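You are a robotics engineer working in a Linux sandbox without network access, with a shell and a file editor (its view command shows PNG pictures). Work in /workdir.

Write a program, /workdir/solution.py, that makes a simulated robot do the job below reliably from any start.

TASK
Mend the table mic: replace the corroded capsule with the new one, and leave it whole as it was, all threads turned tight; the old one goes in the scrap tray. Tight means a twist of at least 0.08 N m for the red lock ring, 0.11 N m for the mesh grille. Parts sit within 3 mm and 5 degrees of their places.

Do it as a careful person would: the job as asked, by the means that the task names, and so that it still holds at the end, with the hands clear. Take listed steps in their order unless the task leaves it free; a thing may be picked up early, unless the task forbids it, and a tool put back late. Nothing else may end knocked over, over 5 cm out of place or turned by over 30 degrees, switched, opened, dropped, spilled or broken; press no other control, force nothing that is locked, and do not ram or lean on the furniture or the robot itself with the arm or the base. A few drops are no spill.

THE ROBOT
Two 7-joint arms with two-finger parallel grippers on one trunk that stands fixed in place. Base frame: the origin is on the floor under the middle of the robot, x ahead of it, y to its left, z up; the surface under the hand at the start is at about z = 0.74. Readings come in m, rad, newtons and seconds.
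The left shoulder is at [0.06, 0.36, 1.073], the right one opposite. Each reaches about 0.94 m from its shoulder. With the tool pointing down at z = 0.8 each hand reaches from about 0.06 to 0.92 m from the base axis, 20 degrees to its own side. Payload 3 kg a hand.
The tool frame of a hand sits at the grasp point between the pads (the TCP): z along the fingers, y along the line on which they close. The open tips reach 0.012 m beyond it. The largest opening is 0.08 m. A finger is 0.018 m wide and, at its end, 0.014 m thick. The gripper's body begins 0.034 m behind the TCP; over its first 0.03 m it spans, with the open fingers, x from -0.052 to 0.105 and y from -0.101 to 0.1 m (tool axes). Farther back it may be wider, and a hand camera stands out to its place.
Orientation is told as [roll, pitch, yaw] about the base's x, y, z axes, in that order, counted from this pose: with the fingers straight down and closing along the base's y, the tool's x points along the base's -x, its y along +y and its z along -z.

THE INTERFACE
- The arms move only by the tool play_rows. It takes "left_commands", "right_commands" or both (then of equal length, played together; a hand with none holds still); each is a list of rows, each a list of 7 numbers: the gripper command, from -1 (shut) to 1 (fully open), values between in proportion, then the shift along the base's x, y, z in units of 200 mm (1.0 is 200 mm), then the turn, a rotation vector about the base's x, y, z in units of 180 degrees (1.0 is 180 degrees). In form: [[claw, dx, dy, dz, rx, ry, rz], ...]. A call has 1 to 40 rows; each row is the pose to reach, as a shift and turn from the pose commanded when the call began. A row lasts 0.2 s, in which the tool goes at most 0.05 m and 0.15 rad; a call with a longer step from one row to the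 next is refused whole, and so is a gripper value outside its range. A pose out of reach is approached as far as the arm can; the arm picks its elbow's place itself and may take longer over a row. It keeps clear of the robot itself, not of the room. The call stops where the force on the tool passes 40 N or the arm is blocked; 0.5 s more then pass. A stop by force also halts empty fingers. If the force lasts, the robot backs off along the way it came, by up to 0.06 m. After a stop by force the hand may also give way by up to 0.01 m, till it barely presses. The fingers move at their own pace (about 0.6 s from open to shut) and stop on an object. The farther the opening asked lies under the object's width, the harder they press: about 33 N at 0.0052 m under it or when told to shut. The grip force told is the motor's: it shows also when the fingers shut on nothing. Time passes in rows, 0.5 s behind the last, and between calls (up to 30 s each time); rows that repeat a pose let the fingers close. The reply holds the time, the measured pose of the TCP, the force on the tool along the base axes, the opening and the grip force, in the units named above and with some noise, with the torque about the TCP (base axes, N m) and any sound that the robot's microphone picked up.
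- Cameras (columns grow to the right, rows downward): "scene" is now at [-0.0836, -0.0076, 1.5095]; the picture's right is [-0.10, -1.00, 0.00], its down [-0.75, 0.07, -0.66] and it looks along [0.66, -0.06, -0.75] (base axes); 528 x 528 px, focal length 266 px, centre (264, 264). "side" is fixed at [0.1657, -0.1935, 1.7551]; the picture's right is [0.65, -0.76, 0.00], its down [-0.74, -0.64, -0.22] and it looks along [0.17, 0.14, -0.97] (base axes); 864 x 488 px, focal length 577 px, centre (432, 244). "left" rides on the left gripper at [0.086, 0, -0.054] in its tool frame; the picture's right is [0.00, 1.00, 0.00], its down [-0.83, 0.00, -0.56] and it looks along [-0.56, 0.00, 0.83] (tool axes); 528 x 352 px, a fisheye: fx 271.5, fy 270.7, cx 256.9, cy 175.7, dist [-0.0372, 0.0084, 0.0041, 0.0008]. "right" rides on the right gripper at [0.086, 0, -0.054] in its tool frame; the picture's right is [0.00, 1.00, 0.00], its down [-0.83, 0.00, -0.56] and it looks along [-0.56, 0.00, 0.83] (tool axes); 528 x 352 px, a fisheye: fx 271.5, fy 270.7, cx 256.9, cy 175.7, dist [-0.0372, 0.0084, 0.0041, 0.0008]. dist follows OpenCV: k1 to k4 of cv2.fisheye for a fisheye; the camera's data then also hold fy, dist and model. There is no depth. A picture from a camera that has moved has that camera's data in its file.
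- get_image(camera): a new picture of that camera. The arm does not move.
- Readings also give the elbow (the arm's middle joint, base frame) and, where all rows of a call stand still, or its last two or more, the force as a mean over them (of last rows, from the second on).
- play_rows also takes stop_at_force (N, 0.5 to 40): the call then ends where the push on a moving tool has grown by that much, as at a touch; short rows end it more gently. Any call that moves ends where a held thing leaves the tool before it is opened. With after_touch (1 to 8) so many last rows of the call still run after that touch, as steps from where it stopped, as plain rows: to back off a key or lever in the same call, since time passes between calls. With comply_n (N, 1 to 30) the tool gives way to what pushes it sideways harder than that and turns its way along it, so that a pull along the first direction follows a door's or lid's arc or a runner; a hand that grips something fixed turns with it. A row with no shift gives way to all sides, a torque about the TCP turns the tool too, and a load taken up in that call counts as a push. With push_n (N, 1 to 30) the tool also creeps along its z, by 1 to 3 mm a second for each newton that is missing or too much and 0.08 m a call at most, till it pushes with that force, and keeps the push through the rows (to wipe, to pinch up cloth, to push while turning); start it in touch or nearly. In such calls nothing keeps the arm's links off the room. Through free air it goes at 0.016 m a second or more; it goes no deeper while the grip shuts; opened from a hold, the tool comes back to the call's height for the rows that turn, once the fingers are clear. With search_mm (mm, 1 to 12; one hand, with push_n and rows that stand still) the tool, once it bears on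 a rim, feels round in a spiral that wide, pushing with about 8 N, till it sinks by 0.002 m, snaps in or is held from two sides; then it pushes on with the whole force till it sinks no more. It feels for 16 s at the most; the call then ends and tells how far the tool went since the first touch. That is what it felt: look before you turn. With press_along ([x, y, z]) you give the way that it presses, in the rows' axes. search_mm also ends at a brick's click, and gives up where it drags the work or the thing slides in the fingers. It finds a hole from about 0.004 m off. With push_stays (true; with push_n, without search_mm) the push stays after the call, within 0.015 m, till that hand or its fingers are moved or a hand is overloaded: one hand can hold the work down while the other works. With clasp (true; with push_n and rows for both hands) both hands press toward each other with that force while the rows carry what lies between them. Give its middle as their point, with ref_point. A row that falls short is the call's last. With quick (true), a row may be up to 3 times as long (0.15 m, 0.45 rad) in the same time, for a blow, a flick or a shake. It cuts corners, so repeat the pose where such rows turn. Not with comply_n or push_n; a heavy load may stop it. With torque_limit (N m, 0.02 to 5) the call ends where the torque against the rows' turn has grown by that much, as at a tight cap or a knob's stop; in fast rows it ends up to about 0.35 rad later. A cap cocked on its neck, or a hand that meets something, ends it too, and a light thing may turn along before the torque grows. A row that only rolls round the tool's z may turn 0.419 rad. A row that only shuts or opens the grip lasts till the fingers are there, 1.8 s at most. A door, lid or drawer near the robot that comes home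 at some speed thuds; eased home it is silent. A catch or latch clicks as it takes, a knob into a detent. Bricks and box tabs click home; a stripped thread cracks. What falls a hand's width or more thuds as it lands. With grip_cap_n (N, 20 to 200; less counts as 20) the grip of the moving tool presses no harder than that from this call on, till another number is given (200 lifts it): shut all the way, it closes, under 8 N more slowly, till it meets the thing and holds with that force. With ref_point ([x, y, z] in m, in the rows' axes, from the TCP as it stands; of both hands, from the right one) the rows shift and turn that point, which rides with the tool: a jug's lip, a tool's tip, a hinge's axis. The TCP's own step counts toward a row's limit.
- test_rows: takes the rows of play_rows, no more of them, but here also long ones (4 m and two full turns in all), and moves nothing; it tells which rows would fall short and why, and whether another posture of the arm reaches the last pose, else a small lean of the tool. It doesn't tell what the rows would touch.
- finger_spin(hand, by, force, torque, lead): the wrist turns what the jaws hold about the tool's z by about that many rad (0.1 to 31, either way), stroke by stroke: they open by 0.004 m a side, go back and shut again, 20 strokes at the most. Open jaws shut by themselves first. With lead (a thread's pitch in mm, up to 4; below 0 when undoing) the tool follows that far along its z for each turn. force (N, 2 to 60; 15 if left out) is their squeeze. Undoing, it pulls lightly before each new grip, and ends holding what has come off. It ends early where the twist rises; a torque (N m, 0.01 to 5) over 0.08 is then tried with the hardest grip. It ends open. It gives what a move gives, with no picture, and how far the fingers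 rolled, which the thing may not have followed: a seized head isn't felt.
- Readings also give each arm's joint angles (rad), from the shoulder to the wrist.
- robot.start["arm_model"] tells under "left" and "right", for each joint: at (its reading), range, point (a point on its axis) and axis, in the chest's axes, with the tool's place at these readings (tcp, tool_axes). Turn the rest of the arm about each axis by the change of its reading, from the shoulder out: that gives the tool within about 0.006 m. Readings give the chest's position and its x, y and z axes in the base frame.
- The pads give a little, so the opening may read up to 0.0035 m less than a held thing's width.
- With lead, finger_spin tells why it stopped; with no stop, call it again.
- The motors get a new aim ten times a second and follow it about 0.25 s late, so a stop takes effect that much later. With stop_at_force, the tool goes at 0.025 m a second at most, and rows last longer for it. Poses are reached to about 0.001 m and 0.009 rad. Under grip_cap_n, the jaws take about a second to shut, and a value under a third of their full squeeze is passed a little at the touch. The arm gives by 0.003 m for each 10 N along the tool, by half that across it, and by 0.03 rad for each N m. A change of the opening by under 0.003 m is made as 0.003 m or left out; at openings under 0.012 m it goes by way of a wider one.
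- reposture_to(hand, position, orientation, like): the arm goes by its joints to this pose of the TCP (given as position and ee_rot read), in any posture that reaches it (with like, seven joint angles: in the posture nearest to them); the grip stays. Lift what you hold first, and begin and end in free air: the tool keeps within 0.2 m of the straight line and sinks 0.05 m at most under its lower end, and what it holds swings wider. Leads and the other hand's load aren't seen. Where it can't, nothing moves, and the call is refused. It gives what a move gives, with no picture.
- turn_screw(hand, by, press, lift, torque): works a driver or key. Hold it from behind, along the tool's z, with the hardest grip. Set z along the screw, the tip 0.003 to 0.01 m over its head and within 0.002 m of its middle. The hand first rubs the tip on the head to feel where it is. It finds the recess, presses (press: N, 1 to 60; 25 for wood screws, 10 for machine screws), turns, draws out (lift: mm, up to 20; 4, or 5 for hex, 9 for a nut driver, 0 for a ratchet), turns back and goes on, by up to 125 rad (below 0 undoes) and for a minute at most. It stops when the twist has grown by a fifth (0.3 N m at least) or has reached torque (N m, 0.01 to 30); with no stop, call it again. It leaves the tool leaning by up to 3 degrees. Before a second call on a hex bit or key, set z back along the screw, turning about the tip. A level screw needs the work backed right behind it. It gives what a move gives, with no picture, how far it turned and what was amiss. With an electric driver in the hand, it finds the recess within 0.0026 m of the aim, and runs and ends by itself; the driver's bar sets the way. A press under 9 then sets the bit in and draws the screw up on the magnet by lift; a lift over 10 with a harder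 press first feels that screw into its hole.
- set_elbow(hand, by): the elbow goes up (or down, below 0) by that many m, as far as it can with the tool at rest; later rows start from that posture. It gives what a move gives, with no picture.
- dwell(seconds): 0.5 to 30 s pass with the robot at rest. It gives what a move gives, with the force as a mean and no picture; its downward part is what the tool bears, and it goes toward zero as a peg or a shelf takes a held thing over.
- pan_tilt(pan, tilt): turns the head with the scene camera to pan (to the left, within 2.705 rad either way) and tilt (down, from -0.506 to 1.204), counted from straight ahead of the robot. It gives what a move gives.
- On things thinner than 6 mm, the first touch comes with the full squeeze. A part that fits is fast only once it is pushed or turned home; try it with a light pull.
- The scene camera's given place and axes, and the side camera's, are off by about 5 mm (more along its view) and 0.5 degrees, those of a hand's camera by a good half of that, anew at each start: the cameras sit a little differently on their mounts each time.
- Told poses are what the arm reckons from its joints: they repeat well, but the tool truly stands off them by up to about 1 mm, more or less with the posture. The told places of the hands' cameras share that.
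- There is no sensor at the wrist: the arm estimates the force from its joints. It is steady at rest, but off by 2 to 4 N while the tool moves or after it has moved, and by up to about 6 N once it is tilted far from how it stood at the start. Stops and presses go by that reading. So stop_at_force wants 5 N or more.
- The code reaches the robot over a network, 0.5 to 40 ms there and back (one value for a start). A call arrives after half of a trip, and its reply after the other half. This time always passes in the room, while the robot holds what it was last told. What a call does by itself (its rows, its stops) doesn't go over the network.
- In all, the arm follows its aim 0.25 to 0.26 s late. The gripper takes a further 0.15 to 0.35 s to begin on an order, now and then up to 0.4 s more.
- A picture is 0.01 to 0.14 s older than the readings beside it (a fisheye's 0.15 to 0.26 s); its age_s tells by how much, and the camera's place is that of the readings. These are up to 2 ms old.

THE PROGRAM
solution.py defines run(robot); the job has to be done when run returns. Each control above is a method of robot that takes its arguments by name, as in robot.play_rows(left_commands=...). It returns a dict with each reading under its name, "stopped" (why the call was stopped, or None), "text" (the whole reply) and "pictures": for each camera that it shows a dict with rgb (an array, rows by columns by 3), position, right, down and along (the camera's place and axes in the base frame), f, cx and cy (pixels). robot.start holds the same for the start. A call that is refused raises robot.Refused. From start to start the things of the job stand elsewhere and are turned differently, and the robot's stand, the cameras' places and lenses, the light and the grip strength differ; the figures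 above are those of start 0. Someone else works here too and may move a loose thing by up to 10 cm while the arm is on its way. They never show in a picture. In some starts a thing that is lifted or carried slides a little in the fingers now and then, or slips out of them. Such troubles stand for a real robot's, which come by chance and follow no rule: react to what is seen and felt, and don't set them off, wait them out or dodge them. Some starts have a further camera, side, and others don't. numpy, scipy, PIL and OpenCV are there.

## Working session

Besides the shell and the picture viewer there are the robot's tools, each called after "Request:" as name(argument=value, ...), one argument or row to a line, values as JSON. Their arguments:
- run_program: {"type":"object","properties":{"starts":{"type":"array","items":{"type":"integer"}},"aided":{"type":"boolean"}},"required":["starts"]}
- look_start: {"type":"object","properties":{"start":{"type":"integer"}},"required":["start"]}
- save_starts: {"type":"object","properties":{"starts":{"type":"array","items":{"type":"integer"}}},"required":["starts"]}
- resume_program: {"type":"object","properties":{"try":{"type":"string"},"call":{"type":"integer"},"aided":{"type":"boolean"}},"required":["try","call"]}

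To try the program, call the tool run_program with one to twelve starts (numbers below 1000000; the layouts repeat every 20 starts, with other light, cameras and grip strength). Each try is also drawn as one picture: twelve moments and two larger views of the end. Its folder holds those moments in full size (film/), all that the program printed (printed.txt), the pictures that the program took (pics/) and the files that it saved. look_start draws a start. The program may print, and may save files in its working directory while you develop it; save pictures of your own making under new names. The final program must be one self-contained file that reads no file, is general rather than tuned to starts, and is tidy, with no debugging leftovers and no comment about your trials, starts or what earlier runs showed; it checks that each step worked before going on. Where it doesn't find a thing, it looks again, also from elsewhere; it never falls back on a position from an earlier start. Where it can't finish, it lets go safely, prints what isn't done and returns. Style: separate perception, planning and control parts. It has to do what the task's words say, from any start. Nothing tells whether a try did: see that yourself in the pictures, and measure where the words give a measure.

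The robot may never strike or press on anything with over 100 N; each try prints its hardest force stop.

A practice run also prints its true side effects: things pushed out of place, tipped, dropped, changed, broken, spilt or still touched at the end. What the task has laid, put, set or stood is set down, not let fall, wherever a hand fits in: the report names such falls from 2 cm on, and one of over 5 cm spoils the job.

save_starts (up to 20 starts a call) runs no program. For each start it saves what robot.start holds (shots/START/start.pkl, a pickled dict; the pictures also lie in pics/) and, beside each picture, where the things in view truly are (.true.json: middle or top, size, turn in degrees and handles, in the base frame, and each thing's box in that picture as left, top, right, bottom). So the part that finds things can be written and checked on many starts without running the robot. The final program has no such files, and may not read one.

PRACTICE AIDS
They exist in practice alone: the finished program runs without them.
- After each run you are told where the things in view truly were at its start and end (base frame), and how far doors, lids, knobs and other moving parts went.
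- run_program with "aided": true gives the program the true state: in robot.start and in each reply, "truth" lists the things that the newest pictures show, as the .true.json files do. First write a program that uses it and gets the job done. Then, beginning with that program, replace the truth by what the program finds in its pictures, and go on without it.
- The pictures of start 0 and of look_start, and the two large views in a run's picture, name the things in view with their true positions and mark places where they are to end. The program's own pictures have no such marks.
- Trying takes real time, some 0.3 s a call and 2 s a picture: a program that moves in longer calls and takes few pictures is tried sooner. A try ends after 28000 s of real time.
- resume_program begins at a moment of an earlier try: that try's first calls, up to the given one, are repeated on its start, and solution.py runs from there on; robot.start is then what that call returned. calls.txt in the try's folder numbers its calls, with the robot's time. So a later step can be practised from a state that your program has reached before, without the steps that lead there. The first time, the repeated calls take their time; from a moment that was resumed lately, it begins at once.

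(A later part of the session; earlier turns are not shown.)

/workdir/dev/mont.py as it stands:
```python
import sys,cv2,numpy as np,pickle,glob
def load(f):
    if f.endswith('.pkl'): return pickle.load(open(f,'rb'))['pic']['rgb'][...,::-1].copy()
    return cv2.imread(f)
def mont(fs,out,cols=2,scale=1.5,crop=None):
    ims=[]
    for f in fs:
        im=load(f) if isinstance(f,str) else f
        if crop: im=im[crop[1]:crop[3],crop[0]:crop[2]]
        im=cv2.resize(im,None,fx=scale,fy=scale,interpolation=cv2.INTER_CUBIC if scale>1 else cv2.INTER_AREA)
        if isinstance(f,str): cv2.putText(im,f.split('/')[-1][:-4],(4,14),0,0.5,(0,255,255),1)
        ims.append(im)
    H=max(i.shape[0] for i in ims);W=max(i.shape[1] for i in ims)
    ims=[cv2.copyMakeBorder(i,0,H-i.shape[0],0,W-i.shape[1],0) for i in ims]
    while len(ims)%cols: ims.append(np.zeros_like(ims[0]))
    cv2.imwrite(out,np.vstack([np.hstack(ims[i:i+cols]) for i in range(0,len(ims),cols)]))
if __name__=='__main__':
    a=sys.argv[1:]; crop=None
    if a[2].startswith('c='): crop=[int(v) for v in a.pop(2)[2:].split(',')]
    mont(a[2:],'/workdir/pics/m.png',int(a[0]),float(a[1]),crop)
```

```bash
cd /workdir && cat src/c_rplan.py src/z_dev.py dev/dl.py; ls runs dev
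```

```text
# ======================================================================================
# Planning
# ======================================================================================

Plan = namedtuple("Plan", ["arm", "poses", "opening"])

HOVER = 55 * MM  # how far the hand stands back from a thing while it looks at it
LEEWAY = 15 * MM  # how much wider than a thing the fingers open


def strain(arm, pose):
    """How awkward a pose is for an arm: about 0 when it is easy, 1 at the end of its reach."""
    upper_arm, forearm_length, wrist_offset, hand_length = 0.327, 0.393, 0.088, 0.207
    x, _, z = pose.axes.T
    flange = pose.position - hand_length * z - arm.shoulder
    back = -level(heading_of(flange))
    for _ in range(2):
        wrist = flange + wrist_offset * back
        span = np.linalg.norm(wrist)
        dip = np.arccos(np.clip((span ** 2 + forearm_length ** 2 - upper_arm ** 2) / (2 * span * forearm_length), 0, 1))
        below = unit(wrist * wrist[2] / span ** 2 - UP)
        forearm = np.cos(dip - 0.1) * wrist / span + np.sin(dip - 0.1) * below
        back = unit(z * (forearm @ z) - forearm)
    bend = z @ (np.cos(dip - 0.1) * below - np.sin(dip - 0.1) * wrist / span)
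    roll = np.arctan2(np.cross(x, back) @ z, x @ back)
    roll += TURN * np.round((pose.yaw - heading_of(flange) - roll) / TURN)
    to_limit = min(roll - arm.roll_range[0], arm.roll_range[1] - roll)
    return max(abs(span - 0.46) / 0.25, 1 - bend / 0.5, 1.1 - to_limit)


def cheapest(rated):
    """The items of (cost, item) pairs, from the cheapest on."""
    return [item for _, item in sorted(rated, key=lambda pair: pair[0])]


def yaws(arm, position, step, through=0.0):
    """Evenly spaced yaws that the wrist allows at a position."""
    low, high = arm.yaw_range(position, 0.1)
    return through + step * np.arange(np.ceil((low - through) / step), (high - through) / step)


def backed_off(pose, distance=HOVER):
    return pose.shifted(-distance * pose.axes[:, 2])


def grip_pose(body, yaw, pitch=0.0):
    """The pose that grips a part and leaves its lower end free."""
    axes = Pose(body.base, yaw, pitch).axes
    if abs(axes[:, 1] @ body.axis) > 0.7:
        return Pose(body.middle, yaw, pitch)
    if body.axis[2] < -0.5:
        return Pose(body.base + UP * (Hand.extent(axes, -UP) - 0.7 * body.shape.height), yaw, pitch)
    return Pose(body.point(PARTS[body.name].free + Hand.extent(axes, -body.axis)), yaw, pitch)


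def gripped(body, pose):
    """How a part lies in the tool frame once the pads have centred it, and its width there."""
    held = body.in_tool(pose)
    by_its_ends = abs(held.axis[1]) > 0.7
    axis = unit(held.axis * ([0, 1, 0] if by_its_ends else [1, 0, 1]))
    width = body.shape.height if by_its_ends else PARTS[body.name].width
    return Body(body.name, held.middle * [1, 0, 1] - axis * body.shape.height / 2, axis), width


class Obstacles:
    """All that a hand has to keep clear of."""

    MARGINS = np.array([1.5, 2, 1.5, 2, 7, 10]) * MM
    GROUND_MARGINS = np.array([0.5, 2, 0.5, 2, 4, 10]) * MM
    TRUNK_FRONT = 0.14

    def __init__(self, bench, bodies, hands=()):
        self.bench = bench
        self.things = np.vstack([body.cloud() for body in bodies] + [bench.tray_cloud(), np.zeros(3)])
        self.hands = np.vstack([hand.cloud() for hand in hands] + [np.zeros(3)])

    def clearance(self, pose, opening, held=None):
        """The least room left round a hand and its load; negative if there is too little."""
        hand = Hand(pose, opening)
        corners = hand.corners()
        if ((corners[..., 2] - self.bench.ground(corners, 8 * MM)).min(1) < self.GROUND_MARGINS).any():
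            return -1.0
        gaps = [(hand.distances(self.things) - self.MARGINS).min(), hand.distances(self.hands).min() - 20 * MM,
                self.bench.before_leaflet(corners).min() - 10 * MM, corners[..., 0].min() - self.TRUNK_FRONT]
        if held:
            gaps.append(held.in_base(pose).distance(self.things).min() - 2 * MM)
        return min(gaps)

    def allow(self, poses, opening, held=None, room=0.0):
        path = poses[:1] + between(poses, 0.025, 0.2)
        return all(self.clearance(pose, opening, held) >= room for pose in path[::-1])


class Planner:
    """Proposes plans, best first: the poses of a step, from the one at which it begins."""

    def __init__(self, bench, arms):
        self.bench, self.arms = bench, arms

    def safe_height(self, pose, held):
        """The height of the TCP at which hand and load pass over everything."""
        lowest = Hand(pose, Hand.WIDEST).corners()[..., 2].min()
        if held:
            lowest = min(lowest, held.in_base(pose).lowest)
        return pose.position[2] - lowest + self.bench.top() + 22 * MM

    def from_above(self, pose, held=None):
        return [pose.at_height(max(pose.position[2], self.safe_height(pose, held))), pose]

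    def routes(self, arm, goal):
        """Ways to a goal: up, across and down."""
        start = arm.aim
        if start.is_near(goal, 15 * MM, 15 * DEG):
            yield [goal]
            return
        obstacles = Obstacles(self.bench, [], [other.hand for other in self.arms if other is not arm])
        room = min(0, obstacles.clearance(self.from_above(start, arm.held)[0], Hand.WIDEST) - 1 * MM)
        upright = [Pose(pose.position, pose.yaw) for pose in (start, goal)]
        for stops in ([start, goal], [start, *upright, goal]):
            height = max(self.safe_height(pose, arm.held) for pose in [start, *between(stops, 1, 0.2)])
            route = [pose.at_height(max(height, pose.position[2])) for pose in stops]
            if obstacles.allow(route, Hand.WIDEST, room=room):
                yield route + [goal]

    def looks(self, arms, target, distance, yaw, pitch):
        """Poses for a picture of a place, as near to the wanted yaw and pitch as may be."""
        obstacles, rated = Obstacles(self.bench, self.bench.bodies()), []
        for arm, less in itertools.product(arms, np.arange(0, 1.01, 1 / 3)):
            for choice in yaws(arm, target, 20 * DEG, yaw):
                pose = Hand.looking_at(target, distance, choice, pitch * (1 - less))
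                pose = self.from_above(pose)[0]
                effort = strain(arm, pose)
                if effort < 0.97:
                    rated.append((effort ** 4 + less + 2 * abs(choice - yaw), Plan(arm, [pose], Hand.WIDEST)))
        return (plan for plan in cheapest(rated) if obstacles.allow(plan.poses, plan.opening))

    def grasps(self, arms, body, obstacles, turns, pitches):
        """Grasps of a loose part at some pitches and, if it lies, at some turns from its heading."""
        rated = []
        for arm, pitch in itertools.product(arms, pitches):
            choices = yaws(arm, body.middle, 15 * DEG) if body.stands else np.concatenate(
                [yaws(arm, body.middle, TURN, heading_of(body.axis) + turn) for turn in turns])
            for yaw in choices:
                pose = grip_pose(body, yaw, pitch)
                floor = self.bench.ground(Hand(pose, 0.05).corners()[:4], 8 * MM).max()
                pose = pose.at_height(max(pose.position[2], floor + Hand.extent(pose.axes, -UP) + 1 * MM))
                effort = max(strain(arm, pose), strain(arm, backed_off(pose)))
                if effort < 0.97:
                    skew = 0 if body.stands else abs(np.sin(2 * (yaw - heading_of(body.axis))))
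                    away = 0 if arm.aim.is_near(backed_off(pose), 15 * MM, 4 * DEG) else 0.25
                    cost = effort ** 4 + 1.5 * abs(pitch - pitches[0]) + skew + away + 0.05 * abs(yaw - arm.aim.yaw)
                    rated.append((cost + 0.6 * arms.index(arm), (arm, pose)))
        for leeway, room in ((LEEWAY, 4 * MM), (0.6 * LEEWAY, 0)):
            for arm, pose in cheapest(rated):
                across = abs(pose.axes[:, 1] @ body.axis)
                span = across * body.shape.height + np.sqrt(1 - across ** 2) * 2 * body.shape.radius
                opening = min(span + leeway, Hand.WIDEST)
                if obstacles.allow([*self.from_above(backed_off(pose)), pose], opening, room=room) \
                        and obstacles.allow(self.from_above(pose), opening, room=room):
                    yield Plan(arm, [backed_off(pose), pose], opening)

    def grasps_to_carry(self, arms, body):
        turns = (np.arange(4)[:, None] * 90 + [0, -14, 14]).ravel() * DEG
        obstacles = Obstacles(self.bench, self.bench.bodies(but=body.name))
        return self.grasps(arms, body, obstacles, turns, np.array([0, 12, -12, 24, 34]) * DEG)

    def grasps_to_mount(self, arms, body):
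        """Grasps from which the part can be put on the mic without being set down in between."""
        if body.axis[2] < -0.5:
            return
        pitches = np.array([0, 12, -12, 24] if body.stands else [34, 28, 22, 16]) * DEG
        obstacles = Obstacles(self.bench, self.bench.bodies(but=body.name))
        for plan in self.grasps(arms, body, obstacles, [0.0], pitches):
            if next(self.mountings(plan.arm, *gripped(body, plan.poses[-1])), None):
                yield plan

    def lies_well(self, arms, body):
        """Whether a part could be picked up for mounting from here, even after rolling a little."""
        rolled = [body.moved(np.zeros(3), UP * turn) for turn in (0, -0.3, 0.3)]
        return all(next(self.grasps_to_mount(arms, place), None) for place in rolled)

    def mountings(self, arm, held, width):
        """Ways to lower a held part onto the mic."""
        bench, rated = self.bench, []
        seat = bench.seated(held.name).base
        for yaw in yaws(arm, seat, 15 * DEG):
            poses = [carrying(held, base, yaw) for base in (bench.hover_place(), seat)]
            effort = max(strain(arm, pose) for pose in poses)
            tilt = angle_between(poses[0].axes[:, 2], -UP)
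            if effort < 0.95 and (tilt < 0.5 or arm.sign * poses[0].axes[1, 2] < -0.3):
                rated.append((effort ** 4 + 0.3 * abs(yaw + arm.sign * min(tilt * 1.4, 1.5)), poses))
        obstacles = Obstacles(bench, [bench.stack()[0]] + [b for b in bench.loose.values() if b.name != held.name])
        for hover, home in cheapest(rated):
            if obstacles.allow([hover, home, backed_off(home)], width + LEEWAY, room=-1.5 * MM):
                yield Plan(arm, [hover, home, backed_off(home)], None)

    def watchings(self, arm, plan):
        """Poses from which an arm sees the other one's mounting from the side."""
        bench, rated = self.bench, []
        hands = [Hand(pose, plan.arm.hand.opening) for pose in plan.poses]
        target = bench.hover_place() - UP * 25 * MM
        marks = bench.hover_place() + np.array([(0, 0, -12), *[15 * level(a) for a in range(6)]]) * MM
        for yaw, pitch, distance in itertools.product(yaws(arm, target, 15 * DEG), (-42, -32, -20, -5),
                                                      (0.18, 0.21, 0.24, 0.27, 0.3)):
            if arm.sign * np.sin(yaw) < -0.3:
                pose = Hand.looking_at(target, distance, yaw, pitch * DEG)
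                hidden = hands[0].hides(marks, pose.to_base(Hand.CAMERA)).mean()
                effort, across = strain(arm, pose), abs(np.sin(yaw - plan.poses[0].yaw))
                if effort < 0.95 and across > 0.4:
                    rated.append((effort ** 4 + hidden + 5 * distance / across + pitch / 200, pose))
        obstacles = Obstacles(bench, bench.bodies(), hands)
        return (Plan(arm, [pose], Hand.WIDEST) for pose in cheapest(rated)
                if obstacles.allow(self.from_above(pose), Hand.WIDEST, room=2 * MM))

    def settings_down(self, arm, spots, suits=lambda body: True):
        """Ways to set a held part down, as it was picked up, at one of some (cost, place) pairs."""
        bench, held, rated = self.bench, arm.held, []
        for cost, spot in spots:
            for yaw in yaws(arm, spot, 30 * DEG, bench.board.heading):
                pose = Pose(spot, yaw, *arm.held_lean)
                body = held.in_base(pose)
                pose = pose.shifted((spot - body.middle) * [1, 1, 0] + UP * (bench.ground(spot) - body.lowest))
                effort = max(strain(arm, pose), strain(arm, backed_off(pose)))
                if effort < 0.95:
                    rated.append((cost + 4 * effort ** 4 + 0.1 * abs(yaw - arm.aim.yaw), pose))
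        obstacles, opening = Obstacles(bench, bench.bodies()), arm.held_width + LEEWAY
        for pose in cheapest(rated):
            poses = self.from_above(pose.shifted(UP * 2 * MM), held)
            if obstacles.allow(poses, opening, held, 5 * MM) and suits(held.in_base(pose)) \
                    and obstacles.allow([poses[1], backed_off(pose)], opening):
                yield Plan(arm, [poses[0], pose], None)

    def free_spots(self, name):
        """Places on the board, each with a cost for being in the way."""
        bench = self.bench
        spots = bench.board.grid(0.025, 0.045)
        cost = 2 * apart(spots, bench.mic) + 1.5 * ramp(bench.board.local(spots)[:, 0], 0.07, 0.16)
        cost += 10 * ramp(bench.tray.margin(spots), -0.05, -0.03)
        if name != "new capsule":
            cost += 3 * ramp(bench.mic[1] - spots[:, 1], -0.08, 0.02)
        things = [(body.name, body.middle) for body in [bench.stack()[0], *bench.loose.values()]]
        for other, place in things + [("tray", bench.tray.centre)]:
            room = 0.15 if {name, other} & {"mic", "grille", "new capsule"} else 0.085
            cost += (room / (apart(spots, place) + 1e-3)) ** 4
        return [(cost[i], spots[i]) for i in np.argsort(cost)[:80]]




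# ---- dev wrapper
import pickle, time, builtins, traceback
np.set_printoptions(suppress=True, precision=3, linewidth=250)
def log(*a):
    with open('log.txt', 'a') as f: f.write(' '.join(f'{v:.3f}' if isinstance(v, float) else str(v) for v in a) + '\n')
NOTE = log
SPY = [None]
def DRAW(scene):
    spy = SPY[0]; job = SPY[1]
    for arm in job.arms:
        if arm.held:
            name = {'old capsule': 'corroded', 'new capsule': 'new'}.get(arm.held.name, arm.held.name)
            t, m = spy.thing(name), spy.thing('table mic')
            if t and m:
                part, mic = scene[1][1][0], scene[0][1][0]
                log('   CHECK part-mic est', (part.middle - mic.base) * 1000, 'true', (np.array(t['centre']) - [*m['centre'][:2], 0.749]) * 1000, 'tilt', np.degrees(angle_between(part.axis, UP)), t['tilt'])
class Spy:
    def __init__(s, r):
        s._r = r; s.start = r.start; s.Refused = r.Refused; s.n = 0; s.k = 0; s.last = r.start; s.truth = r.start.get('truth'); s.t0 = time.process_time(); s.seen = {}
    def __getattr__(s, name):
        f = getattr(s._r, name)
        def call(**kw):
            cpu = time.process_time() - s.t0; cpu = f'cpu {cpu:.1f}' if cpu > 1 else ''
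            r = f(**kw); s.n += 1
            if r.get('truth'): s.truth = r['truth']
            opts = {k: v for k, v in kw.items() if not k.endswith('_commands')}
            if 'left_position' in r:
                s.last = r
                h = 'left' if 'left_commands' in kw else 'right' if 'right_commands' in kw else kw.get('hand', 'left')
                extra = [l[:150] for l in r['text'].split('\n') if not l.startswith(('t:', 'left_', 'right_', 'chest', 'head ')) and 'allow a turn' not in l and 'so far' not in l]
                log(f"#{s.n}", str(r['t']), h[0], len(kw.get(h + '_commands', [])), r[h + '_position'], np.round(np.degrees(r[h + '_ee_rot'][::-1]), 1).tolist(), 'F', r.get(h + '_mean force', r[h + '_contact_force']), 'Tz', str(r[h + '_wrist_torque'][2]), 'w', str(r[h + '_width']), opts or '', extra or '', cpu)
            elif name == 'get_image':
                s.k += 1; cam = kw['camera']; job = SPY[1]
                state = None
                if job.bench:
                    b = job.bench
                    state = dict(board=(b.board.centre.copy(), b.board.heading, b.board.half), tray=b.tray and (b.tray.centre, b.tray.heading, b.tray.half), mic=b.mic, mounted=list(b.mounted),
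                                 loose={k: (v.base, v.axis) for k, v in b.loose.items()},
                                 arms={a.side: dict(cam=a.camera_error, pos=a.position_error, yaw=a.aim.yaw, held=a.held and (a.held.name, a.held.base, a.held.axis)) for a in job.arms})
                pickle.dump(dict(pic=r['pictures'][cam], truth=r.get('truth'), state=state, reply={k: v for k, v in s.last.items() if k != 'pictures'}), open(f'x{s.k:03d}_{cam}.pkl', 'wb'))
                log(f'#{s.n} pic x{s.k:03d}', cam, cpu)
                for t in r.get('truth') or []:
                    if 'tilt' in t and any(k in t['name'] for k in ('capsule', 'grille', 'foam', 'ring', 'table mic', 'tray')):
                        now = (t['centre'], t['tilt'], t['yaw'] if 'mic' in t['name'] else 0)
                        old = s.seen.get(t['name'])
                        if old is None or np.abs(np.subtract(old[0], now[0])).max() > 0.0015 or abs(old[1] - now[1]) > 2 or abs(old[2] - now[2]) > 1:
                            s.seen[t['name']] = now; log('      T', t['name'], t['centre'], 'yaw', str(t['yaw']), 'tilt', t['tilt'])
            elif 'short' in r['text'] or name != 'test_rows' or cpu:
                log(f'#{s.n}', name, r['text'][:170], cpu)
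            s.t0 = time.process_time()
            return r
        return call
    def thing(s, name):
        for t in s.truth or []:
            if name in t['name'] and 'centre' in t: return t
RESUME = None
def plain(o):
    if isinstance(o, (Bench, Slab, Pose)): return ('obj', type(o).__name__, {k: plain(v) for k, v in o.__dict__.items()})
    if isinstance(o, Body): return ('body', o.name, o.base, o.axis)
    if isinstance(o, dict): return {k: plain(v) for k, v in o.items()}
    return o
def rich(o):
    if isinstance(o, tuple) and o and isinstance(o[0], str) and o[0] == 'obj':
        c = globals()[o[1]]; x = c.__new__(c); x.__dict__.update({k: rich(v) for k, v in o[2].items()}); return x
    if isinstance(o, tuple) and o and isinstance(o[0], str) and o[0] == 'body': return Body(*o[1:])
    if isinstance(o, dict): return {k: rich(v) for k, v in o.items()}
    return o
class DevJob(Job):
    def next_step(s):
        if s.bench:
            st = dict(job={k: plain(v) for k, v in s.__dict__.items() if k not in ('robot', 'left', 'right', 'arms', 'planner', 'calibrated')}, cal=[a.side for a in s.calibrated],
                      arms=[{k: plain(v) for k, v in a.__dict__.items() if k not in ('robot', 'reply', 'sounds')} for a in s.arms], n=s.robot.n, k=s.robot.k)
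            pickle.dump(st, open(f'state{s.robot.n:04d}.pkl', 'wb'))
        return super().next_step()
def run(robot):
    spy = Spy(robot)
    if RESUME:
        st = pickle.load(open(RESUME, 'rb')); job = DevJob.__new__(DevJob); job.__dict__.update(rich(st['job'])); job.robot = spy; job.arms = []
        for d in st['arms']:
            a = Arm.__new__(Arm); a.__dict__.update(rich(d)); a.robot = spy; a.sounds = job.sounds
            a.reply = robot.start if 'left_position' in robot.start else spy.dwell(seconds=0.5); job.arms.append(a)
        job.left, job.right = job.arms; job.calibrated = [a for a in job.arms if a.side in st['cal']]; job.planner = Planner(job.bench, job.arms); spy.n, spy.k = st['n'], st['k']
    else:
        job = DevJob(spy)
    SPY[:] = [spy, job]
    try:
        job.run()
    except Exception:
        log(traceback.format_exc()); raise
import sys,glob,pickle,os,json
src=''.join(open('/workdir/src/'+f).read() for f in sorted(os.listdir('/workdir/src')) if f[1]=='_' and f[0]<'y' and f.endswith('.py'))
exec(compile(src,'sol','exec'))
from mont import mont
NOTES=[]
def NOTE(*a): NOTES.append(a)
np.set_printoptions(suppress=True,precision=2,linewidth=200)
def hand_of(rep,side):
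    ax=Rotation.from_euler('xyz',rep[side+'_ee_rot']).as_matrix()@FINGERS_DOWN
    return Hand(Pose.of(rep[side+'_position'],ax,0),rep[side+'_width'])
def V(f,e=np.zeros(6)):
    f=sorted(glob.glob('/workdir/runs/'+f+'*.pkl'))[0]; d=pickle.load(open(f,'rb'))
    v=View(d['pic'],[hand_of(d['reply'],s) for s in ('left','right')] if 'scene' not in f else [],e); v.truth=d['truth']; v.file=f; v.reply=d['reply']; return v
def T(v,name):
    for t in v.truth or []:
        if name in t['name'] and 'centre' in t: return np.array(t['centre'])
def overlay(v,bodies,size=400,focus=None,pad=8):
    P=[v.outline(b,bodies) for b in bodies]; uv=v.project(np.vstack([p[0] for p in P])); n=np.vstack([p[1] for p in P])
    f=uv if focus is None else v.project(focus.outline(v.eye,0.002)[0])
    if not len(uv): return np.zeros((size,size,3),np.uint8)
    off,w=v.photo.nearest_edges(uv,n,1.5); c=(f.max(0)+f.min(0))/2; R=(f.max(0)-f.min(0)).max()/2+pad; k=size/2/R
    M=np.array([[k,0,size/2-k*c[0]],[0,k,size/2-k*c[1]]]); im=v.picture['rgb'][...,::-1]/255.; im=im/np.percentile(im,99)
    im=cv2.warpAffine((255*np.clip(im,0,1)**0.7).astype(np.uint8),M,(size,size),flags=cv2.INTER_CUBIC)
    for p,o,ww in zip(uv,off,w): cv2.circle(im,tuple(np.round((p-c)*k+size/2).astype(int)),1,(0,255,0) if ww>0.2 and abs(o)<0.8 else (0,0,255),-1)
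    return im
def show(ims,cols=4): mont(ims,'/workdir/pics/m.png',cols,1)
def reshape(name,sec):
    sh=SHAPES[name]; SHAPES[name]=Shape(*[(r,z,c,k) for (r,z),c,k in zip(sec,sh.creases,sh.colours)])
def profile_fit(name,scenes,groups,reach=2,sig=0.6):
    """groups: list of (coord, [corner indices]) that move together; scenes: (view,bodies)"""
    sh=SHAPES[name]; J=[];r=[];W=[]
    for v,bodies in scenes:
        bodies=[Body(b.name,b.base,b.axis) for b in bodies]
        for b in bodies:
            if b.name!=name: continue
            P,n=v.outline(b,bodies)
            if not len(P): continue
            uv=v.project(P); off,w=v.photo.nearest_edges(uv,n,reach); rz=np.stack(b.polar(P),1)
            A=sh.section[:-1]; D=np.diff(sh.section,axis=0); t=np.clip(((rz[:,None]-A)*D).sum(2)/((D*D).sum(1)+1e-15),0,1)
            i=np.linalg.norm(A+t[...,None]*D-rz[:,None],axis=2).argmin(1); t=t[np.arange(len(i)),i]
            out=unit(P-b.base-rz[:,1:]*b.axis); g=[((v.project(P+d*1e-5)-uv)*n).sum(1)/1e-2 for d in (out,b.axis)]
            J.append(np.stack([g[c]*(np.isin(i,ix)*(1-t)+np.isin(i+1,ix)*t) for c,ix in groups],1)); r.append(-off); W.append(w)
    J=np.vstack(J);r=np.concatenate(r);W=np.concatenate(W);d=np.zeros(len(groups))
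    for it in range(8):
        w=W/(1+((r+J@d)/0.6)**2)**2; H=J.T@(J*w[:,None]); d=-np.linalg.solve(H/10+np.eye(len(d))/sig**2,J.T@(w*r)/10)
    sec=sh.section/MM
    for (c,ix),dd in zip(groups,d): sec[ix,c]+=dd
    reshape(name,sec); return sec
def DRAW(s): LAST[:]=[s]
LAST=[]
def S(f):
    """view, bench, arm info from a job picture"""
    f=sorted(glob.glob('/workdir/runs/'+f+'*.pkl'))[0]; d=pickle.load(open(f,'rb')); st=d['state']; side='left' if f.endswith('left.pkl') else 'right'
    B=Bench(Slab(*st['board'])); B.tray=st['tray'] and Slab(*st['tray']); B.mic=st['mic']; B.mounted=st['mounted']; B.loose={k:Body(k,*v) for k,v in st['loose'].items()}
    hands={}
    for s in ('left','right'):
        h=hand_of(d['reply'],s); hands[s]=Hand(h.pose.shifted(-st['arms'][s]['pos']),h.opening)
    a=st['arms'][side]; pic={**d['pic'],'position':d['pic']['position']-a['pos']}
    v=View(pic,[hands[side],hands['left' if side=='right' else 'right']],a['cam']); v.truth=d['truth']; v.file=f
    v.load=a['held'] and Body(*a['held']).in_base(hands[side].pose)
    return v,B
def rgb(v): return v.picture['rgb'][...,::-1].copy()
dev:
cal_100_left.npy
cal_100_right.npy
cal_101_left.npy
cal_101_right.npy
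cal_103_left.npy
cal_103_right.npy
cal_107_left.npy
cal_107_right.npy
cal_114_left.npy
cal_114_right.npy
cam2.npy
dl.py
e1.py
e10.py
e11.py
e2.py
e3.py
e4.py
e5.py
e6.py
e7.py
e8.py
e9.py
fit0.py
fit1.py
lay.py
mont.py
t1.py
t2.py
t3.py
t4.py
tq.sh
xlib.py

runs:
002_start0
003_start2
004_start2
005_start2
006_start2
007_start2
008_start2
009_start2
010_start2
011_start2
012_start2
013_start2
014_start100
014_start101
014_start103
014_start106
014_start107
014_start114
015_start102
016_start102
```

```bash
cd /workdir && grep -n "=====\|!!!!!" runs/016_start102/log.txt | head -30; awk '/===== tighten/{c++} c==1' runs/016_start102/log.txt | cut -c1-260 | head -70
```

```text
1:===== find_bench []
2:===== calibrate ['right']
29:===== calibrate ['left']
52:===== take_off ['grille']
95:===== take_off ['foam']
132:===== take_off ['ring']
133:!!!!! no pose for the next step is within reach
137:===== take_off ['ring']
182:===== take_off ['old capsule']
219:===== put_on ['new capsule']
264:===== press_capsule []
282:===== put_on ['ring']
324:===== tighten ['ring']
593:!!!!! the ring does not come tight
597:===== tighten ['ring']
928:!!!!! the ring does not come tight
932:===== tighten ['ring']
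1352:!!!!! the ring does not come tight
1356:===== tighten ['ring']
1674:!!!!! the ring does not come tight
1678:===== tighten ['ring']
2296:!!!!! the ring does not come tight
2300:===== tighten ['ring']
2564:!!!!! the fingers did not close on the ring
2568:===== tighten ['ring']
2972:!!!!! the ring does not come tight
2976:===== tighten ['ring']
3027:!!!!! the left hand met something while it rolled back
3031:===== tighten ['ring']
3317:!!!!! the left hand met something while it rolled back
===== tighten ['ring']
#251 410.6 l 8 [0.3226, -0.1422, 0.9266] [31.3, -0.2, -0.2] F [-0.9, -0.29, -1.1] Tz -0.01 w 0.0467   
#252 411.7 l 1 [0.3226, -0.1422, 0.9266] [31.3, -0.2, -0.2] F [-0.96, -0.38, -1.12] Tz 0.0 w 0.0796   
#253 pic x038 left 
      T red lock ring [0.321, -0.143, 0.855] yaw -135.0 tilt 0
nest 0.735 0.898 [(0.66, [0.0, 0.0, 1.0]), (0.62, [0.0, 0.0, 1.0])]
grille 0.400 0.663 [(0.27, [0.0, 0.0, 1.0]), (0.26, [0.0, 0.0, 1.0]), (0.19, [-0.7, -0.7, 0.0]), (0.22, [-0.8, -0.6, -0.0])]
foam 0.756 0.960 [(0.73, [0.0, 0.0, 1.0]), (0.73, [0.0, 0.0, 1.0]), (0.59, [-0.0, -1.0, 0.0]), (0.58, [-0.0, -1.0, 0.0])]
mic 0.475 0.567 [-0.001  0.    -0.   ]
on mic ring 0.573 0.891 2.654 [ 0.23  -0.18   0.154]
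#254 413.4 l 1 [0.3226, -0.1421, 0.9266] [31.3, -0.2, -0.2] F [-0.94, -0.37, -1.12] Tz 0.0 w 0.0467   
#255 415.1 l 6 [0.3218, -0.1418, 0.8972] [31.3, -0.2, -0.2] F [-0.72, -0.46, 0.86] Tz 0.07 w 0.0467   
#256 416.2 l 3 [0.3216, -0.1429, 0.8972] [31.3, 0.2, 0.2] F [-0.32, -0.12, 0.71] Tz 0.09 w 0.0467   
#257 417.3 l 3 [0.3228, -0.1419, 0.897] [31.3, 0.2, 0.2] F [-1.34, -0.2, -0.24] Tz 0.09 w 0.0467   
#258 418.4 l 3 [0.3216, -0.1428, 0.8972] [31.8, -0.2, -0.2] F [-0.21, 0.25, -0.34] Tz 0.14 w 0.0467   
#259 420.6 l 8 [0.3216, -0.1421, 0.8624] [31.3, 0.1, 0.1] F [0.2, -0.7, -0.4] Tz 0.02 w 0.0467 {'stop_at_force': 7.0}  
#260 421.7 l 3 [0.3219, -0.1421, 0.8625] [31.4, 0.1, 0.1] F [-0.47, -0.79, -0.57] Tz 0.04 w 0.0467   
#261 422.8 l 3 [0.3219, -0.1421, 0.8624] [31.4, 0.1, 0.1] F [-0.61, -0.84, -0.68] Tz 0.03 w 0.0467   
#262 423.9 l 3 [0.322, -0.142, 0.8613] [31.4, 0.1, 0.1] F [-0.75, 0.2, 0.31] Tz 0.07 w 0.0467   
#263 425.0 l 3 [0.3219, -0.1422, 0.8626] [31.4, -0.3, -0.3] F [-1.37, 0.97, 0.01] Tz 0.03 w 0.0467   
#264 426.6 l 1 [0.3224, -0.1428, 0.8626] [31.4, -0.3, -0.3] F [-0.57, -1.09, 0.46] Tz 0.03 w 0.031   
#265 430.7 l 18 [0.3209, -0.1421, 0.8615] [113.7, -0.1, 0.0] F [-5.5, 1.8, 3.7] Tz 0.01 w 0.031 {'torque_limit': 0.25}  
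turns 0.772 True False
#266 436.6 l 16 [0.3229, -0.1424, 0.8617] [31.8, 0.1, -0.1] F [-0.56, 0.58, -0.19] Tz 0.03 w 0.0315   
#267 440.6 l 18 [0.3209, -0.1418, 0.8609] [113.7, -0.1, -0.3] F [-4.8, 2.3, 2.7] Tz 0.04 w 0.0315 {'torque_limit': 0.25}  
turns 1.544 True False
#268 446.1 l 16 [0.3225, -0.1426, 0.8608] [31.6, 0.1, -0.1] F [-0.75, -0.62, 0.23] Tz 0.13 w 0.0317   
#269 447.8 l 6 [0.3224, -0.144, 0.8604] [-44.1, 0.0, -0.1] F [0.2, -5.1, 0.7] Tz -0.09 w 0.0317 {'torque_limit': 0.25}  
turns 1.754 True False
#270 458.2 l 40 [0.3201, -0.1429, 0.8601] [-175.4, 0.0, 0.1] F [-0.2, -1.4, 0.0] Tz 0.09 w 0.0315 {'torque_limit': 0.25} ['stopped in row 32 (left hand): the torque grew by the amount asked; the commanded pose is now the measured one'] 
turns 2.119 False True
#271 458.9 l 1 [0.3201, -0.1429, 0.8601] [-175.4, 0.0, 0.1] F [-0.3, -1.22, -0.07] Tz 0.06 w 0.0315   
#272 459.6 l 1 [0.3201, -0.1429, 0.8601] [-175.4, 0.0, 0.1] F [-0.4, -1.14, -0.19] Tz 0.07 w 0.0315   
#273 460.3 l 1 [0.3201, -0.1429, 0.8601] [-175.4, 0.0, 0.1] F [-0.4, -1.08, -0.24] Tz 0.06 w 0.0315   
#274 461.0 l 1 [0.3201, -0.1429, 0.8601] [-175.4, 0.0, 0.1] F [-0.42, -1.06, -0.26] Tz 0.08 w 0.0315   
#275 461.9 l 1 [0.3201, -0.1429, 0.86] [-175.4, 0.0, 0.1] F [-0.32, -0.97, -0.3] Tz 0.08 w 0.0465   
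#276 462.6 l 1 [0.3201, -0.1429, 0.86] [-175.4, 0.0, 0.1] F [-0.29, -0.93, -0.33] Tz 0.08 w 0.0465   
#277 463.3 l 1 [0.3201, -0.1429, 0.86] [-175.4, 0.0, 0.1] F [-0.29, -0.94, -0.34] Tz 0.09 w 0.0465   
#278 464.0 l 1 [0.3201, -0.1429, 0.8601] [-175.4, 0.0, 0.1] F [-0.3, -0.93, -0.35] Tz 0.09 w 0.0465   
#279 464.7 l 1 [0.3202, -0.1429, 0.8601] [-175.4, 0.0, 0.1] F [-0.29, -0.93, -0.34] Tz 0.1 w 0.0465   
twist -0.022
#280 466.3 l 1 [0.3201, -0.1429, 0.8601] [-175.4, 0.0, 0.1] F [-0.27, -0.97, -0.32] Tz 0.09 w 0.0315   
#281 471.0 l 17 [0.3216, -0.1418, 0.8598] [113.5, -0.1, 0.1] F [-2.9, 1.0, 1.9] Tz 0.0 w 0.0315 {'torque_limit': 0.25}  
turns 2.317 False False
#282 476.7 l 16 [0.3227, -0.1423, 0.8598] [31.5, 0.1, 0.1] F [-0.34, -0.33, -0.44] Tz -0.07 w 0.0312   
#283 488.8 l 40 [0.3211, -0.143, 0.8591] [-146.4, -0.3, 0.0] F [-2.1, -2.6, 1.0] Tz 0.08 w 0.031 {'torque_limit': 0.25}  
#284 492.6 l 22 [0.3223, -0.1419, 0.859] [143.8, 0.0, -0.1] F [-0.3, 0.5, -0.3] Tz -0.01 w 0.031 {'torque_limit': 0.25} ['stopped in row 17 (left hand): the torque grew by the amount asked; the commanded pose is now the measured one'] 
turns 3.004 False True
#285 493.3 l 1 [0.3223, -0.1419, 0.859] [143.9, 0.0, -0.1] F [-0.1, 0.88, -0.28] Tz 0.03 w 0.031   
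#286 494.0 l 1 [0.3223, -0.1419, 0.859] [143.9, 0.0, -0.1] F [-0.01, 0.93, -0.3] Tz 0.02 w 0.031   
#287 494.7 l 1 [0.3223, -0.1419, 0.859] [143.9, 0.0, -0.1] F [0.02, 0.98, -0.29] Tz 0.02 w 0.031   
#288 495.4 l 1 [0.3223, -0.1419, 0.859] [143.9, 0.0, -0.1] F [0.06, 1.0, -0.29] Tz 0.02 w 0.031   
#289 496.5 l 1 [0.3223, -0.1419, 0.859] [143.9, 0.0, -0.1] F [-0.19, 1.08, -0.32] Tz 0.02 w 0.0469   
#290 497.2 l 1 [0.3223, -0.1419, 0.859] [143.9, 0.0, -0.1] F [-0.29, 1.09, -0.29] Tz 0.02 w 0.0469   
#291 497.9 l 1 [0.3223, -0.1419, 0.859] [143.9, 0.0, -0.1] F [-0.29, 1.1, -0.29] Tz 0.01 w 0.0469   
#292 498.6 l 1 [0.3223, -0.1419, 0.859] [143.9, 0.0, -0.1] F [-0.28, 1.08, -0.29] Tz 0.01 w 0.0469   
#293 499.3 l 1 [0.3223, -0.1419, 0.859] [143.9, 0.0, -0.1] F [-0.27, 1.07, -0.29] Tz 0.02 w 0.0469   
twist 0.008
#294 500.9 l 1 [0.3223, -0.1419, 0.859] [143.9, 0.0, -0.1] F [-0.26, 1.1, -0.27] Tz 0.02 w 0.031   
#295 502.3 l 8 [0.3216, -0.1418, 0.8587] [136.4, -0.1, -0.1] F [-0.1, -1.2, 0.0] Tz 0.06 w 0.031 {'torque_limit': 0.25} ['stopped in row 5 (left hand): the torque grew by the amount asked; the commanded pose is now the measured one'] 
turns 3.025 False True
#296 503.0 l 1 [0.3216, -0.1418, 0.8587] [136.5, -0.1, -0.1] F [-0.4, -1.52, -0.11] Tz 0.07 w 0.031   
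#297 503.7 l 1 [0.3216, -0.1418, 0.8587] [136.5, -0.1, -0.1] F [-0.74, -1.78, -0.1] Tz 0.08 w 0.031   
#298 504.4 l 1 [0.3216, -0.1418, 0.8587] [136.5, -0.1, -0.1] F [-0.87, -1.81, -0.11] Tz 0.08 w 0.031   
#299 505.1 l 1 [0.3216, -0.1418, 0.8587] [136.5, -0.1, -0.1] F [-0.91, -1.81, -0.12] Tz 0.08 w 0.031   
#300 506.2 l 1 [0.3216, -0.1418, 0.8587] [136.5, -0.1, -0.1] F [-0.38, -1.01, -0.16] Tz 0.06 w 0.0469   
#301 506.9 l 1 [0.3216, -0.1418, 0.8587] [136.5, -0.1, -0.1] F [-0.14, -0.76, -0.12] Tz 0.07 w 0.0469   
#302 507.6 l 1 [0.3216, -0.1418, 0.8587] [136.5, -0.1, -0.1] F [-0.14, -0.76, -0.11] Tz 0.07 w 0.0469   
#303 508.3 l 1 [0.3216, -0.1418, 0.8587] [136.5, -0.1, -0.1] F [-0.12, -0.76, -0.1] Tz 0.07 w 0.0469   
#304 509.0 l 1 [0.3216, -0.1418, 0.8587] [136.5, -0.1, -0.1] F [-0.13, -0.75, -0.09] Tz 0.08 w 0.0469   
```

```bash
cd /workdir && awk '/===== tighten/{c++} c==1' runs/016_start102/log.txt | grep -v " l 1 \[" | cut -c1-175 | sed -n 40,100p; sed -n 52,94p runs/016_start102/log.txt | cut -c1-170
```

```text
#306 512.0 l 7 [0.3229, -0.1424, 0.8586] [114.6, 0.0, 0.0] F [-2.6, -0.1, 0.2] Tz 0.52 w 0.0314 {'torque_limit': 0.25}  
turns 3.089 False False
#307 517.4 l 16 [0.323, -0.1429, 0.8587] [32.0, 0.0, 0.2] F [-0.31, -0.83, 0.22] Tz 0.03 w 0.031   
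#308 518.4 l 40 [0.3225, -0.1423, 0.8587] [30.8, 0.0, 0.2] F [-0.9, 1.8, 1.1] Tz -0.11 w 0.031 {'torque_limit': 0.25} ['stopped in row 3 (left hand): the torque grew by the am
turns 3.091 False True
twist -0.062
#319 535.9 l 40 [0.3218, -0.1426, 0.8587] [-145.7, 0.1, 0.0] F [-0.5, -0.1, 0.2] Tz 0.31 w 0.031 {'torque_limit': 0.25}  
#320 537.0 l 22 [0.3219, -0.1423, 0.8588] [-151.5, 0.0, 0.0] F [-0.5, -1.0, -1.7] Tz 0.03 w 0.0312 {'torque_limit': 0.25} ['stopped in row 2 (left hand): the torque grew by th
turns 3.597 False True
twist -0.043
#331 546.3 l 22 [0.3218, -0.1422, 0.8587] [-151.5, 0.0, 0.0] F [-1.7, 0.6, 0.8] Tz 0.05 w 0.031 {'torque_limit': 0.25} ['stopped in row 3 (left hand): the torque grew by the a
turns 3.597 False True
twist 0.155
#342 555.1 l 22 [0.3216, -0.1422, 0.8588] [-151.9, 0.0, 0.0] F [0.2, 0.5, -0.9] Tz 0.02 w 0.031 {'torque_limit': 0.25} ['stopped in row 3 (left hand): the torque grew by the a
turns 3.598 False True
twist 0.025
#353 563.7 l 22 [0.3225, -0.1422, 0.8585] [-152.2, 0.0, 0.0] F [0.2, -0.8, -0.3] Tz 0.11 w 0.031 {'torque_limit': 0.25} ['stopped in row 3 (left hand): the torque grew by the 
turns 3.599 False True
twist 0.073
#364 573.3 l 22 [0.3216, -0.1422, 0.8586] [-158.3, 0.0, 0.0] F [-0.7, -0.2, 0.2] Tz -0.01 w 0.031 {'torque_limit': 0.25} ['stopped in row 4 (left hand): the torque grew by the
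turns 3.616 False True
twist -0.058
#375 582.3 l 21 [0.3224, -0.1421, 0.859] [-162.6, -0.1, 0.0] F [1.3, 0.5, -0.6] Tz 0.14 w 0.031 {'torque_limit': 0.25} ['stopped in row 4 (left hand): the torque grew by the a
turns 3.628 False True
twist 0.035
#386 595.1 l 20 [0.322, -0.1419, 0.8589] [114.4, 0.1, 0.0] F [-1.1, 0.8, -0.3] Tz 0.47 w 0.0315 {'torque_limit': 0.25}  
turns 3.861 False False
#387 600.3 l 16 [0.3219, -0.1442, 0.8589] [31.5, -0.1, 0.2] F [0.3, -1.86, -0.15] Tz 0.02 w 0.031   
#388 601.4 l 40 [0.3212, -0.1428, 0.8589] [29.6, -0.1, 0.2] F [-0.2, 1.4, 0.5] Tz 0.0 w 0.031 {'torque_limit': 0.25} ['stopped in row 3 (left hand): the torque grew by the amo
turns 3.866 False True
twist 0.030
#399 615.6 l 40 [0.3221, -0.143, 0.8586] [-49.5, 0.0, 0.0] F [-0.5, 1.0, 0.0] Tz -0.13 w 0.031 {'torque_limit': 0.25} ['stopped in row 20 (left hand): the torque grew by the a
turns 4.086 False True
twist -0.030
#410 624.9 l 40 [0.3223, -0.1421, 0.8586] [-54.2, 0.2, -0.1] F [0.2, -0.3, -0.7] Tz -0.1 w 0.031 {'torque_limit': 0.25} ['stopped in row 4 (left hand): the torque grew by the 
turns 4.099 False True
twist -0.015
#421 642.8 l 40 [0.3223, -0.1417, 0.8586] [128.1, 0.1, 0.0] F [-1.5, 1.4, 0.0] Tz 0.5 w 0.0314 {'torque_limit': 0.25}  
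#422 643.9 l 3 [0.3216, -0.1422, 0.8586] [114.2, 0.1, 0.0] F [-0.8, -0.1, 0.3] Tz 0.29 w 0.0315 {'torque_limit': 0.25}  
turns 4.633 False False
#423 648.6 l 16 [0.3215, -0.1408, 0.8578] [31.7, 0.0, 0.1] F [-1.39, 1.72, -0.5] Tz -0.05 w 0.0312   
#424 650.0 l 40 [0.3217, -0.1421, 0.8577] [24.2, 0.2, 0.0] F [-0.5, 0.8, 0.3] Tz 0.0 w 0.031 {'torque_limit': 0.25} ['stopped in row 4 (left hand): the torque grew by the amou
turns 4.653 False True
twist 0.065
#435 669.4 l 40 [0.3216, -0.1425, 0.858] [-151.6, -0.1, -0.1] F [-0.4, 0.8, -2.8] Tz 0.22 w 0.0314 {'torque_limit': 0.25}  
#436 671.7 l 21 [0.3221, -0.1423, 0.8579] [175.6, -0.2, 0.0] F [0.1, 0.2, -0.4] Tz 0.0 w 0.0314 {'torque_limit': 0.25} ['stopped in row 8 (left hand): the torque grew by the a
turns 5.233 False True
twist -0.115
#447 684.3 l 15 [0.3222, -0.1417, 0.8578] [113.6, 0.0, 0.0] F [0.4, 1.7, -2.3] Tz 0.14 w 0.0317 {'torque_limit': 0.25}  
turns 5.405 False False
#448 689.8 l 16 [0.322, -0.1422, 0.8585] [31.7, 0.0, 0.0] F [-1.28, 1.0, 0.83] Tz 0.2 w 0.0312   
#449 690.8 l 40 [0.322, -0.1421, 0.8586] [31.0, -0.1, 0.0] F [-0.7, -0.1, 0.4] Tz -0.02 w 0.0315 {'torque_limit': 0.25} ['stopped in row 3 (left hand): the torque grew by the 
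turns 5.407 False True
twist -0.060
#460 706.5 l 40 [0.322, -0.1423, 0.8586] [-78.1, 0.2, -0.1] F [0.6, -1.3, -0.5] Tz 0.01 w 0.031 {'torque_limit': 0.25} ['stopped in row 27 (left hand): the torque grew by the 
turns 5.710 False True
twist -0.007
!!!!! the ring does not come tight
#473 721.2 l 25 [0.4197, 0.5131, 1.0936] [0.1, -0.1, 0.2] F [-0.8, -0.58, 0.03] Tz 0.0 w 0.046   
===== take_off ['grille']
#42 56.1 l 9 [0.3203, -0.1443, 0.9501] [113.3, 0.0, -0.1] F [1.17, -0.74, 0.34] Tz 0.11 w 0.08   
#43 pic x013 left 
mic 0.594 0.723 [ 0.  0. -0.]
on mic grille 0.621 0.699 0.122 [ 0.109 -0.037  0.622]
#44 57.4 l 1 [0.3203, -0.1443, 0.9501] [113.3, 0.0, -0.1] F [1.43, -0.74, 0.57] Tz 0.12 w 0.058   
#45 59.3 l 7 [0.3204, -0.1439, 0.9174] [113.3, 0.0, -0.1] F [0.55, 0.16, 0.97] Tz -0.05 w 0.058   
#46 61.2 l 7 [0.3207, -0.1442, 0.8826] [113.3, 0.0, -0.1] F [-0.3, 0.2, 2.2] Tz 0.07 w 0.058 {'stop_at_force': 7.0}  
#47 62.3 l 3 [0.3207, -0.1441, 0.8827] [113.3, 0.0, -0.1] F [-0.31, 0.09, 2.15] Tz 0.05 w 0.058   
#48 63.4 l 3 [0.3207, -0.1441, 0.8827] [113.3, 0.0, -0.1] F [-0.29, 0.08, 2.15] Tz 0.06 w 0.058   
#49 64.5 l 3 [0.3197, -0.1441, 0.8816] [113.3, 0.0, -0.1] F [0.09, -0.2, 1.1] Tz 0.12 w 0.058   
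#50 65.6 l 3 [0.3206, -0.1441, 0.8828] [113.2, 0.1, 0.4] F [-0.57, 0.34, 0.43] Tz 0.03 w 0.058   
#51 67.2 l 1 [0.3198, -0.1447, 0.8826] [113.2, 0.1, 0.3] F [-2.17, 1.25, 0.72] Tz 0.1 w 0.0433   
#52 71.3 l 18 [0.3207, -0.1448, 0.8833] [31.1, 0.0, 0.3] F [-1.5, -0.9, 0.3] Tz -0.14 w 0.0433   
#53 76.7 l 16 [0.3202, -0.1442, 0.8836] [113.1, 0.1, 0.0] F [0.07, -1.14, -1.01] Tz -0.03 w 0.0422   
#54 80.8 l 18 [0.3211, -0.1444, 0.8843] [31.3, 0.0, 0.0] F [1.9, -1.6, -0.1] Tz 0.02 w 0.0422   
#55 86.2 l 16 [0.3202, -0.1444, 0.884] [112.9, 0.2, 0.0] F [-0.35, -1.1, -0.25] Tz 0.02 w 0.0433   
#56 90.3 l 18 [0.321, -0.1443, 0.8848] [31.4, 0.0, 0.0] F [2.1, -0.6, -0.3] Tz 0.02 w 0.0433   
#57 96.1 l 16 [0.3205, -0.1446, 0.8853] [113.2, 0.0, 0.2] F [-0.11, 0.04, -0.31] Tz -0.01 w 0.0435   
#58 100.2 l 18 [0.3205, -0.1447, 0.8859] [31.3, 0.0, 0.2] F [-0.9, -0.4, -0.7] Tz 0.03 w 0.0435   
#59 105.2 l 16 [0.3208, -0.1443, 0.8857] [113.2, -0.2, 0.2] F [-0.41, -0.69, -0.05] Tz 0.05 w 0.0429   
#60 109.5 l 18 [0.3206, -0.1446, 0.8857] [31.2, -0.3, 0.0] F [0.6, 0.2, 0.0] Tz 0.01 w 0.0429   
#61 111.3 l 7 [0.3201, -0.1443, 0.8931] [31.1, -0.3, 0.0] F [-0.98, -1.04, -2.58] Tz 0.02 w 0.0429   
#62 pic x014 left 
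      T new capsule [0.415, -0.295, 0.76] yaw 95.0 tilt 98
      T mesh grille [0.32, -0.144, 0.878] yaw -138.0 tilt 0
lifted 0.616 [ 0.75  0.75 -1.  ]
#63 113.3 l 7 [0.3205, -0.1437, 0.9599] [31.1, -0.3, 0.0] F [0.1, -0.1, -1.6] Tz -0.06 w 0.0429   
#65 115.7 l 9 [0.4309, -0.0041, 0.9595] [30.3, -0.1, 0.4] F [0.55, -0.32, -0.88] Tz -0.01 w 0.0429   
#66 pic x015 left 
      T yellow foam liner [0.321, -0.144, 0.874] yaw -89.0 tilt 0
      T red lock ring [0.321, -0.145, 0.852] yaw -89.0 tilt 0
      T mesh grille [0.43, -0.004, 0.945] yaw -139.0 tilt 0
nest 0.545 0.963 [(0.51, [0.0, 0.0, 1.0]), (0.52, [0.0, 0.0, 1.0]), (0.08, [0.0, 0.0, 1.0])]
#68 117.1 l 3 [0.4309, -0.0041, 0.9593] [29.9, -0.1, 0.4] F [-0.03, -0.26, -0.12] Tz 0.01 w 0.0429   
#69 119.2 l 8 [0.4312, -0.0041, 0.8167] [29.8, -0.1, -0.3] F [-0.6, 0.2, 0.2] Tz -0.03 w 0.0428   
#70 122.1 l 16 [0.4315, -0.0044, 0.7977] [29.8, -0.1, -0.3] F [0.0, -0.3, 1.8] Tz 0.03 w 0.0428 {'stop_at_force': 7.0} ["stopped in row 12 (left hand): the force on the t
#71 123.3 l 8 [0.4311, -0.0043, 0.7977] [29.8, -0.1, -0.2] F [-0.2, -0.1, 1.5] Tz 0.06 w 0.0428 {'stop_at_force': 7.0} ["stopped in row 4 (left hand): the force on the to
#72 124.4 l 1 [0.4311, -0.0043, 0.7977] [29.8, -0.1, -0.2] F [-0.46, 0.01, 1.18] Tz 0.05 w 0.0578   
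#73 126.1 l 6 [0.4306, -0.0039, 0.8525] [29.8, -0.1, -0.2] F [-0.62, 0.49, -0.41] Tz 0.11 w 0.0578   
#74 pic x016 left 
      T mesh grille [0.431, -0.005, 0.783] yaw -140.0 tilt 0
grille 0.480 0.760 [(0.37, [0.0, 0.0, 1.0]), (0.1, [-0.3, 1.0, -0.0]), (0.09, [0.7, -0.8, -0.0]), (0.08, [-0.5, 0.9, -0.0])]
```

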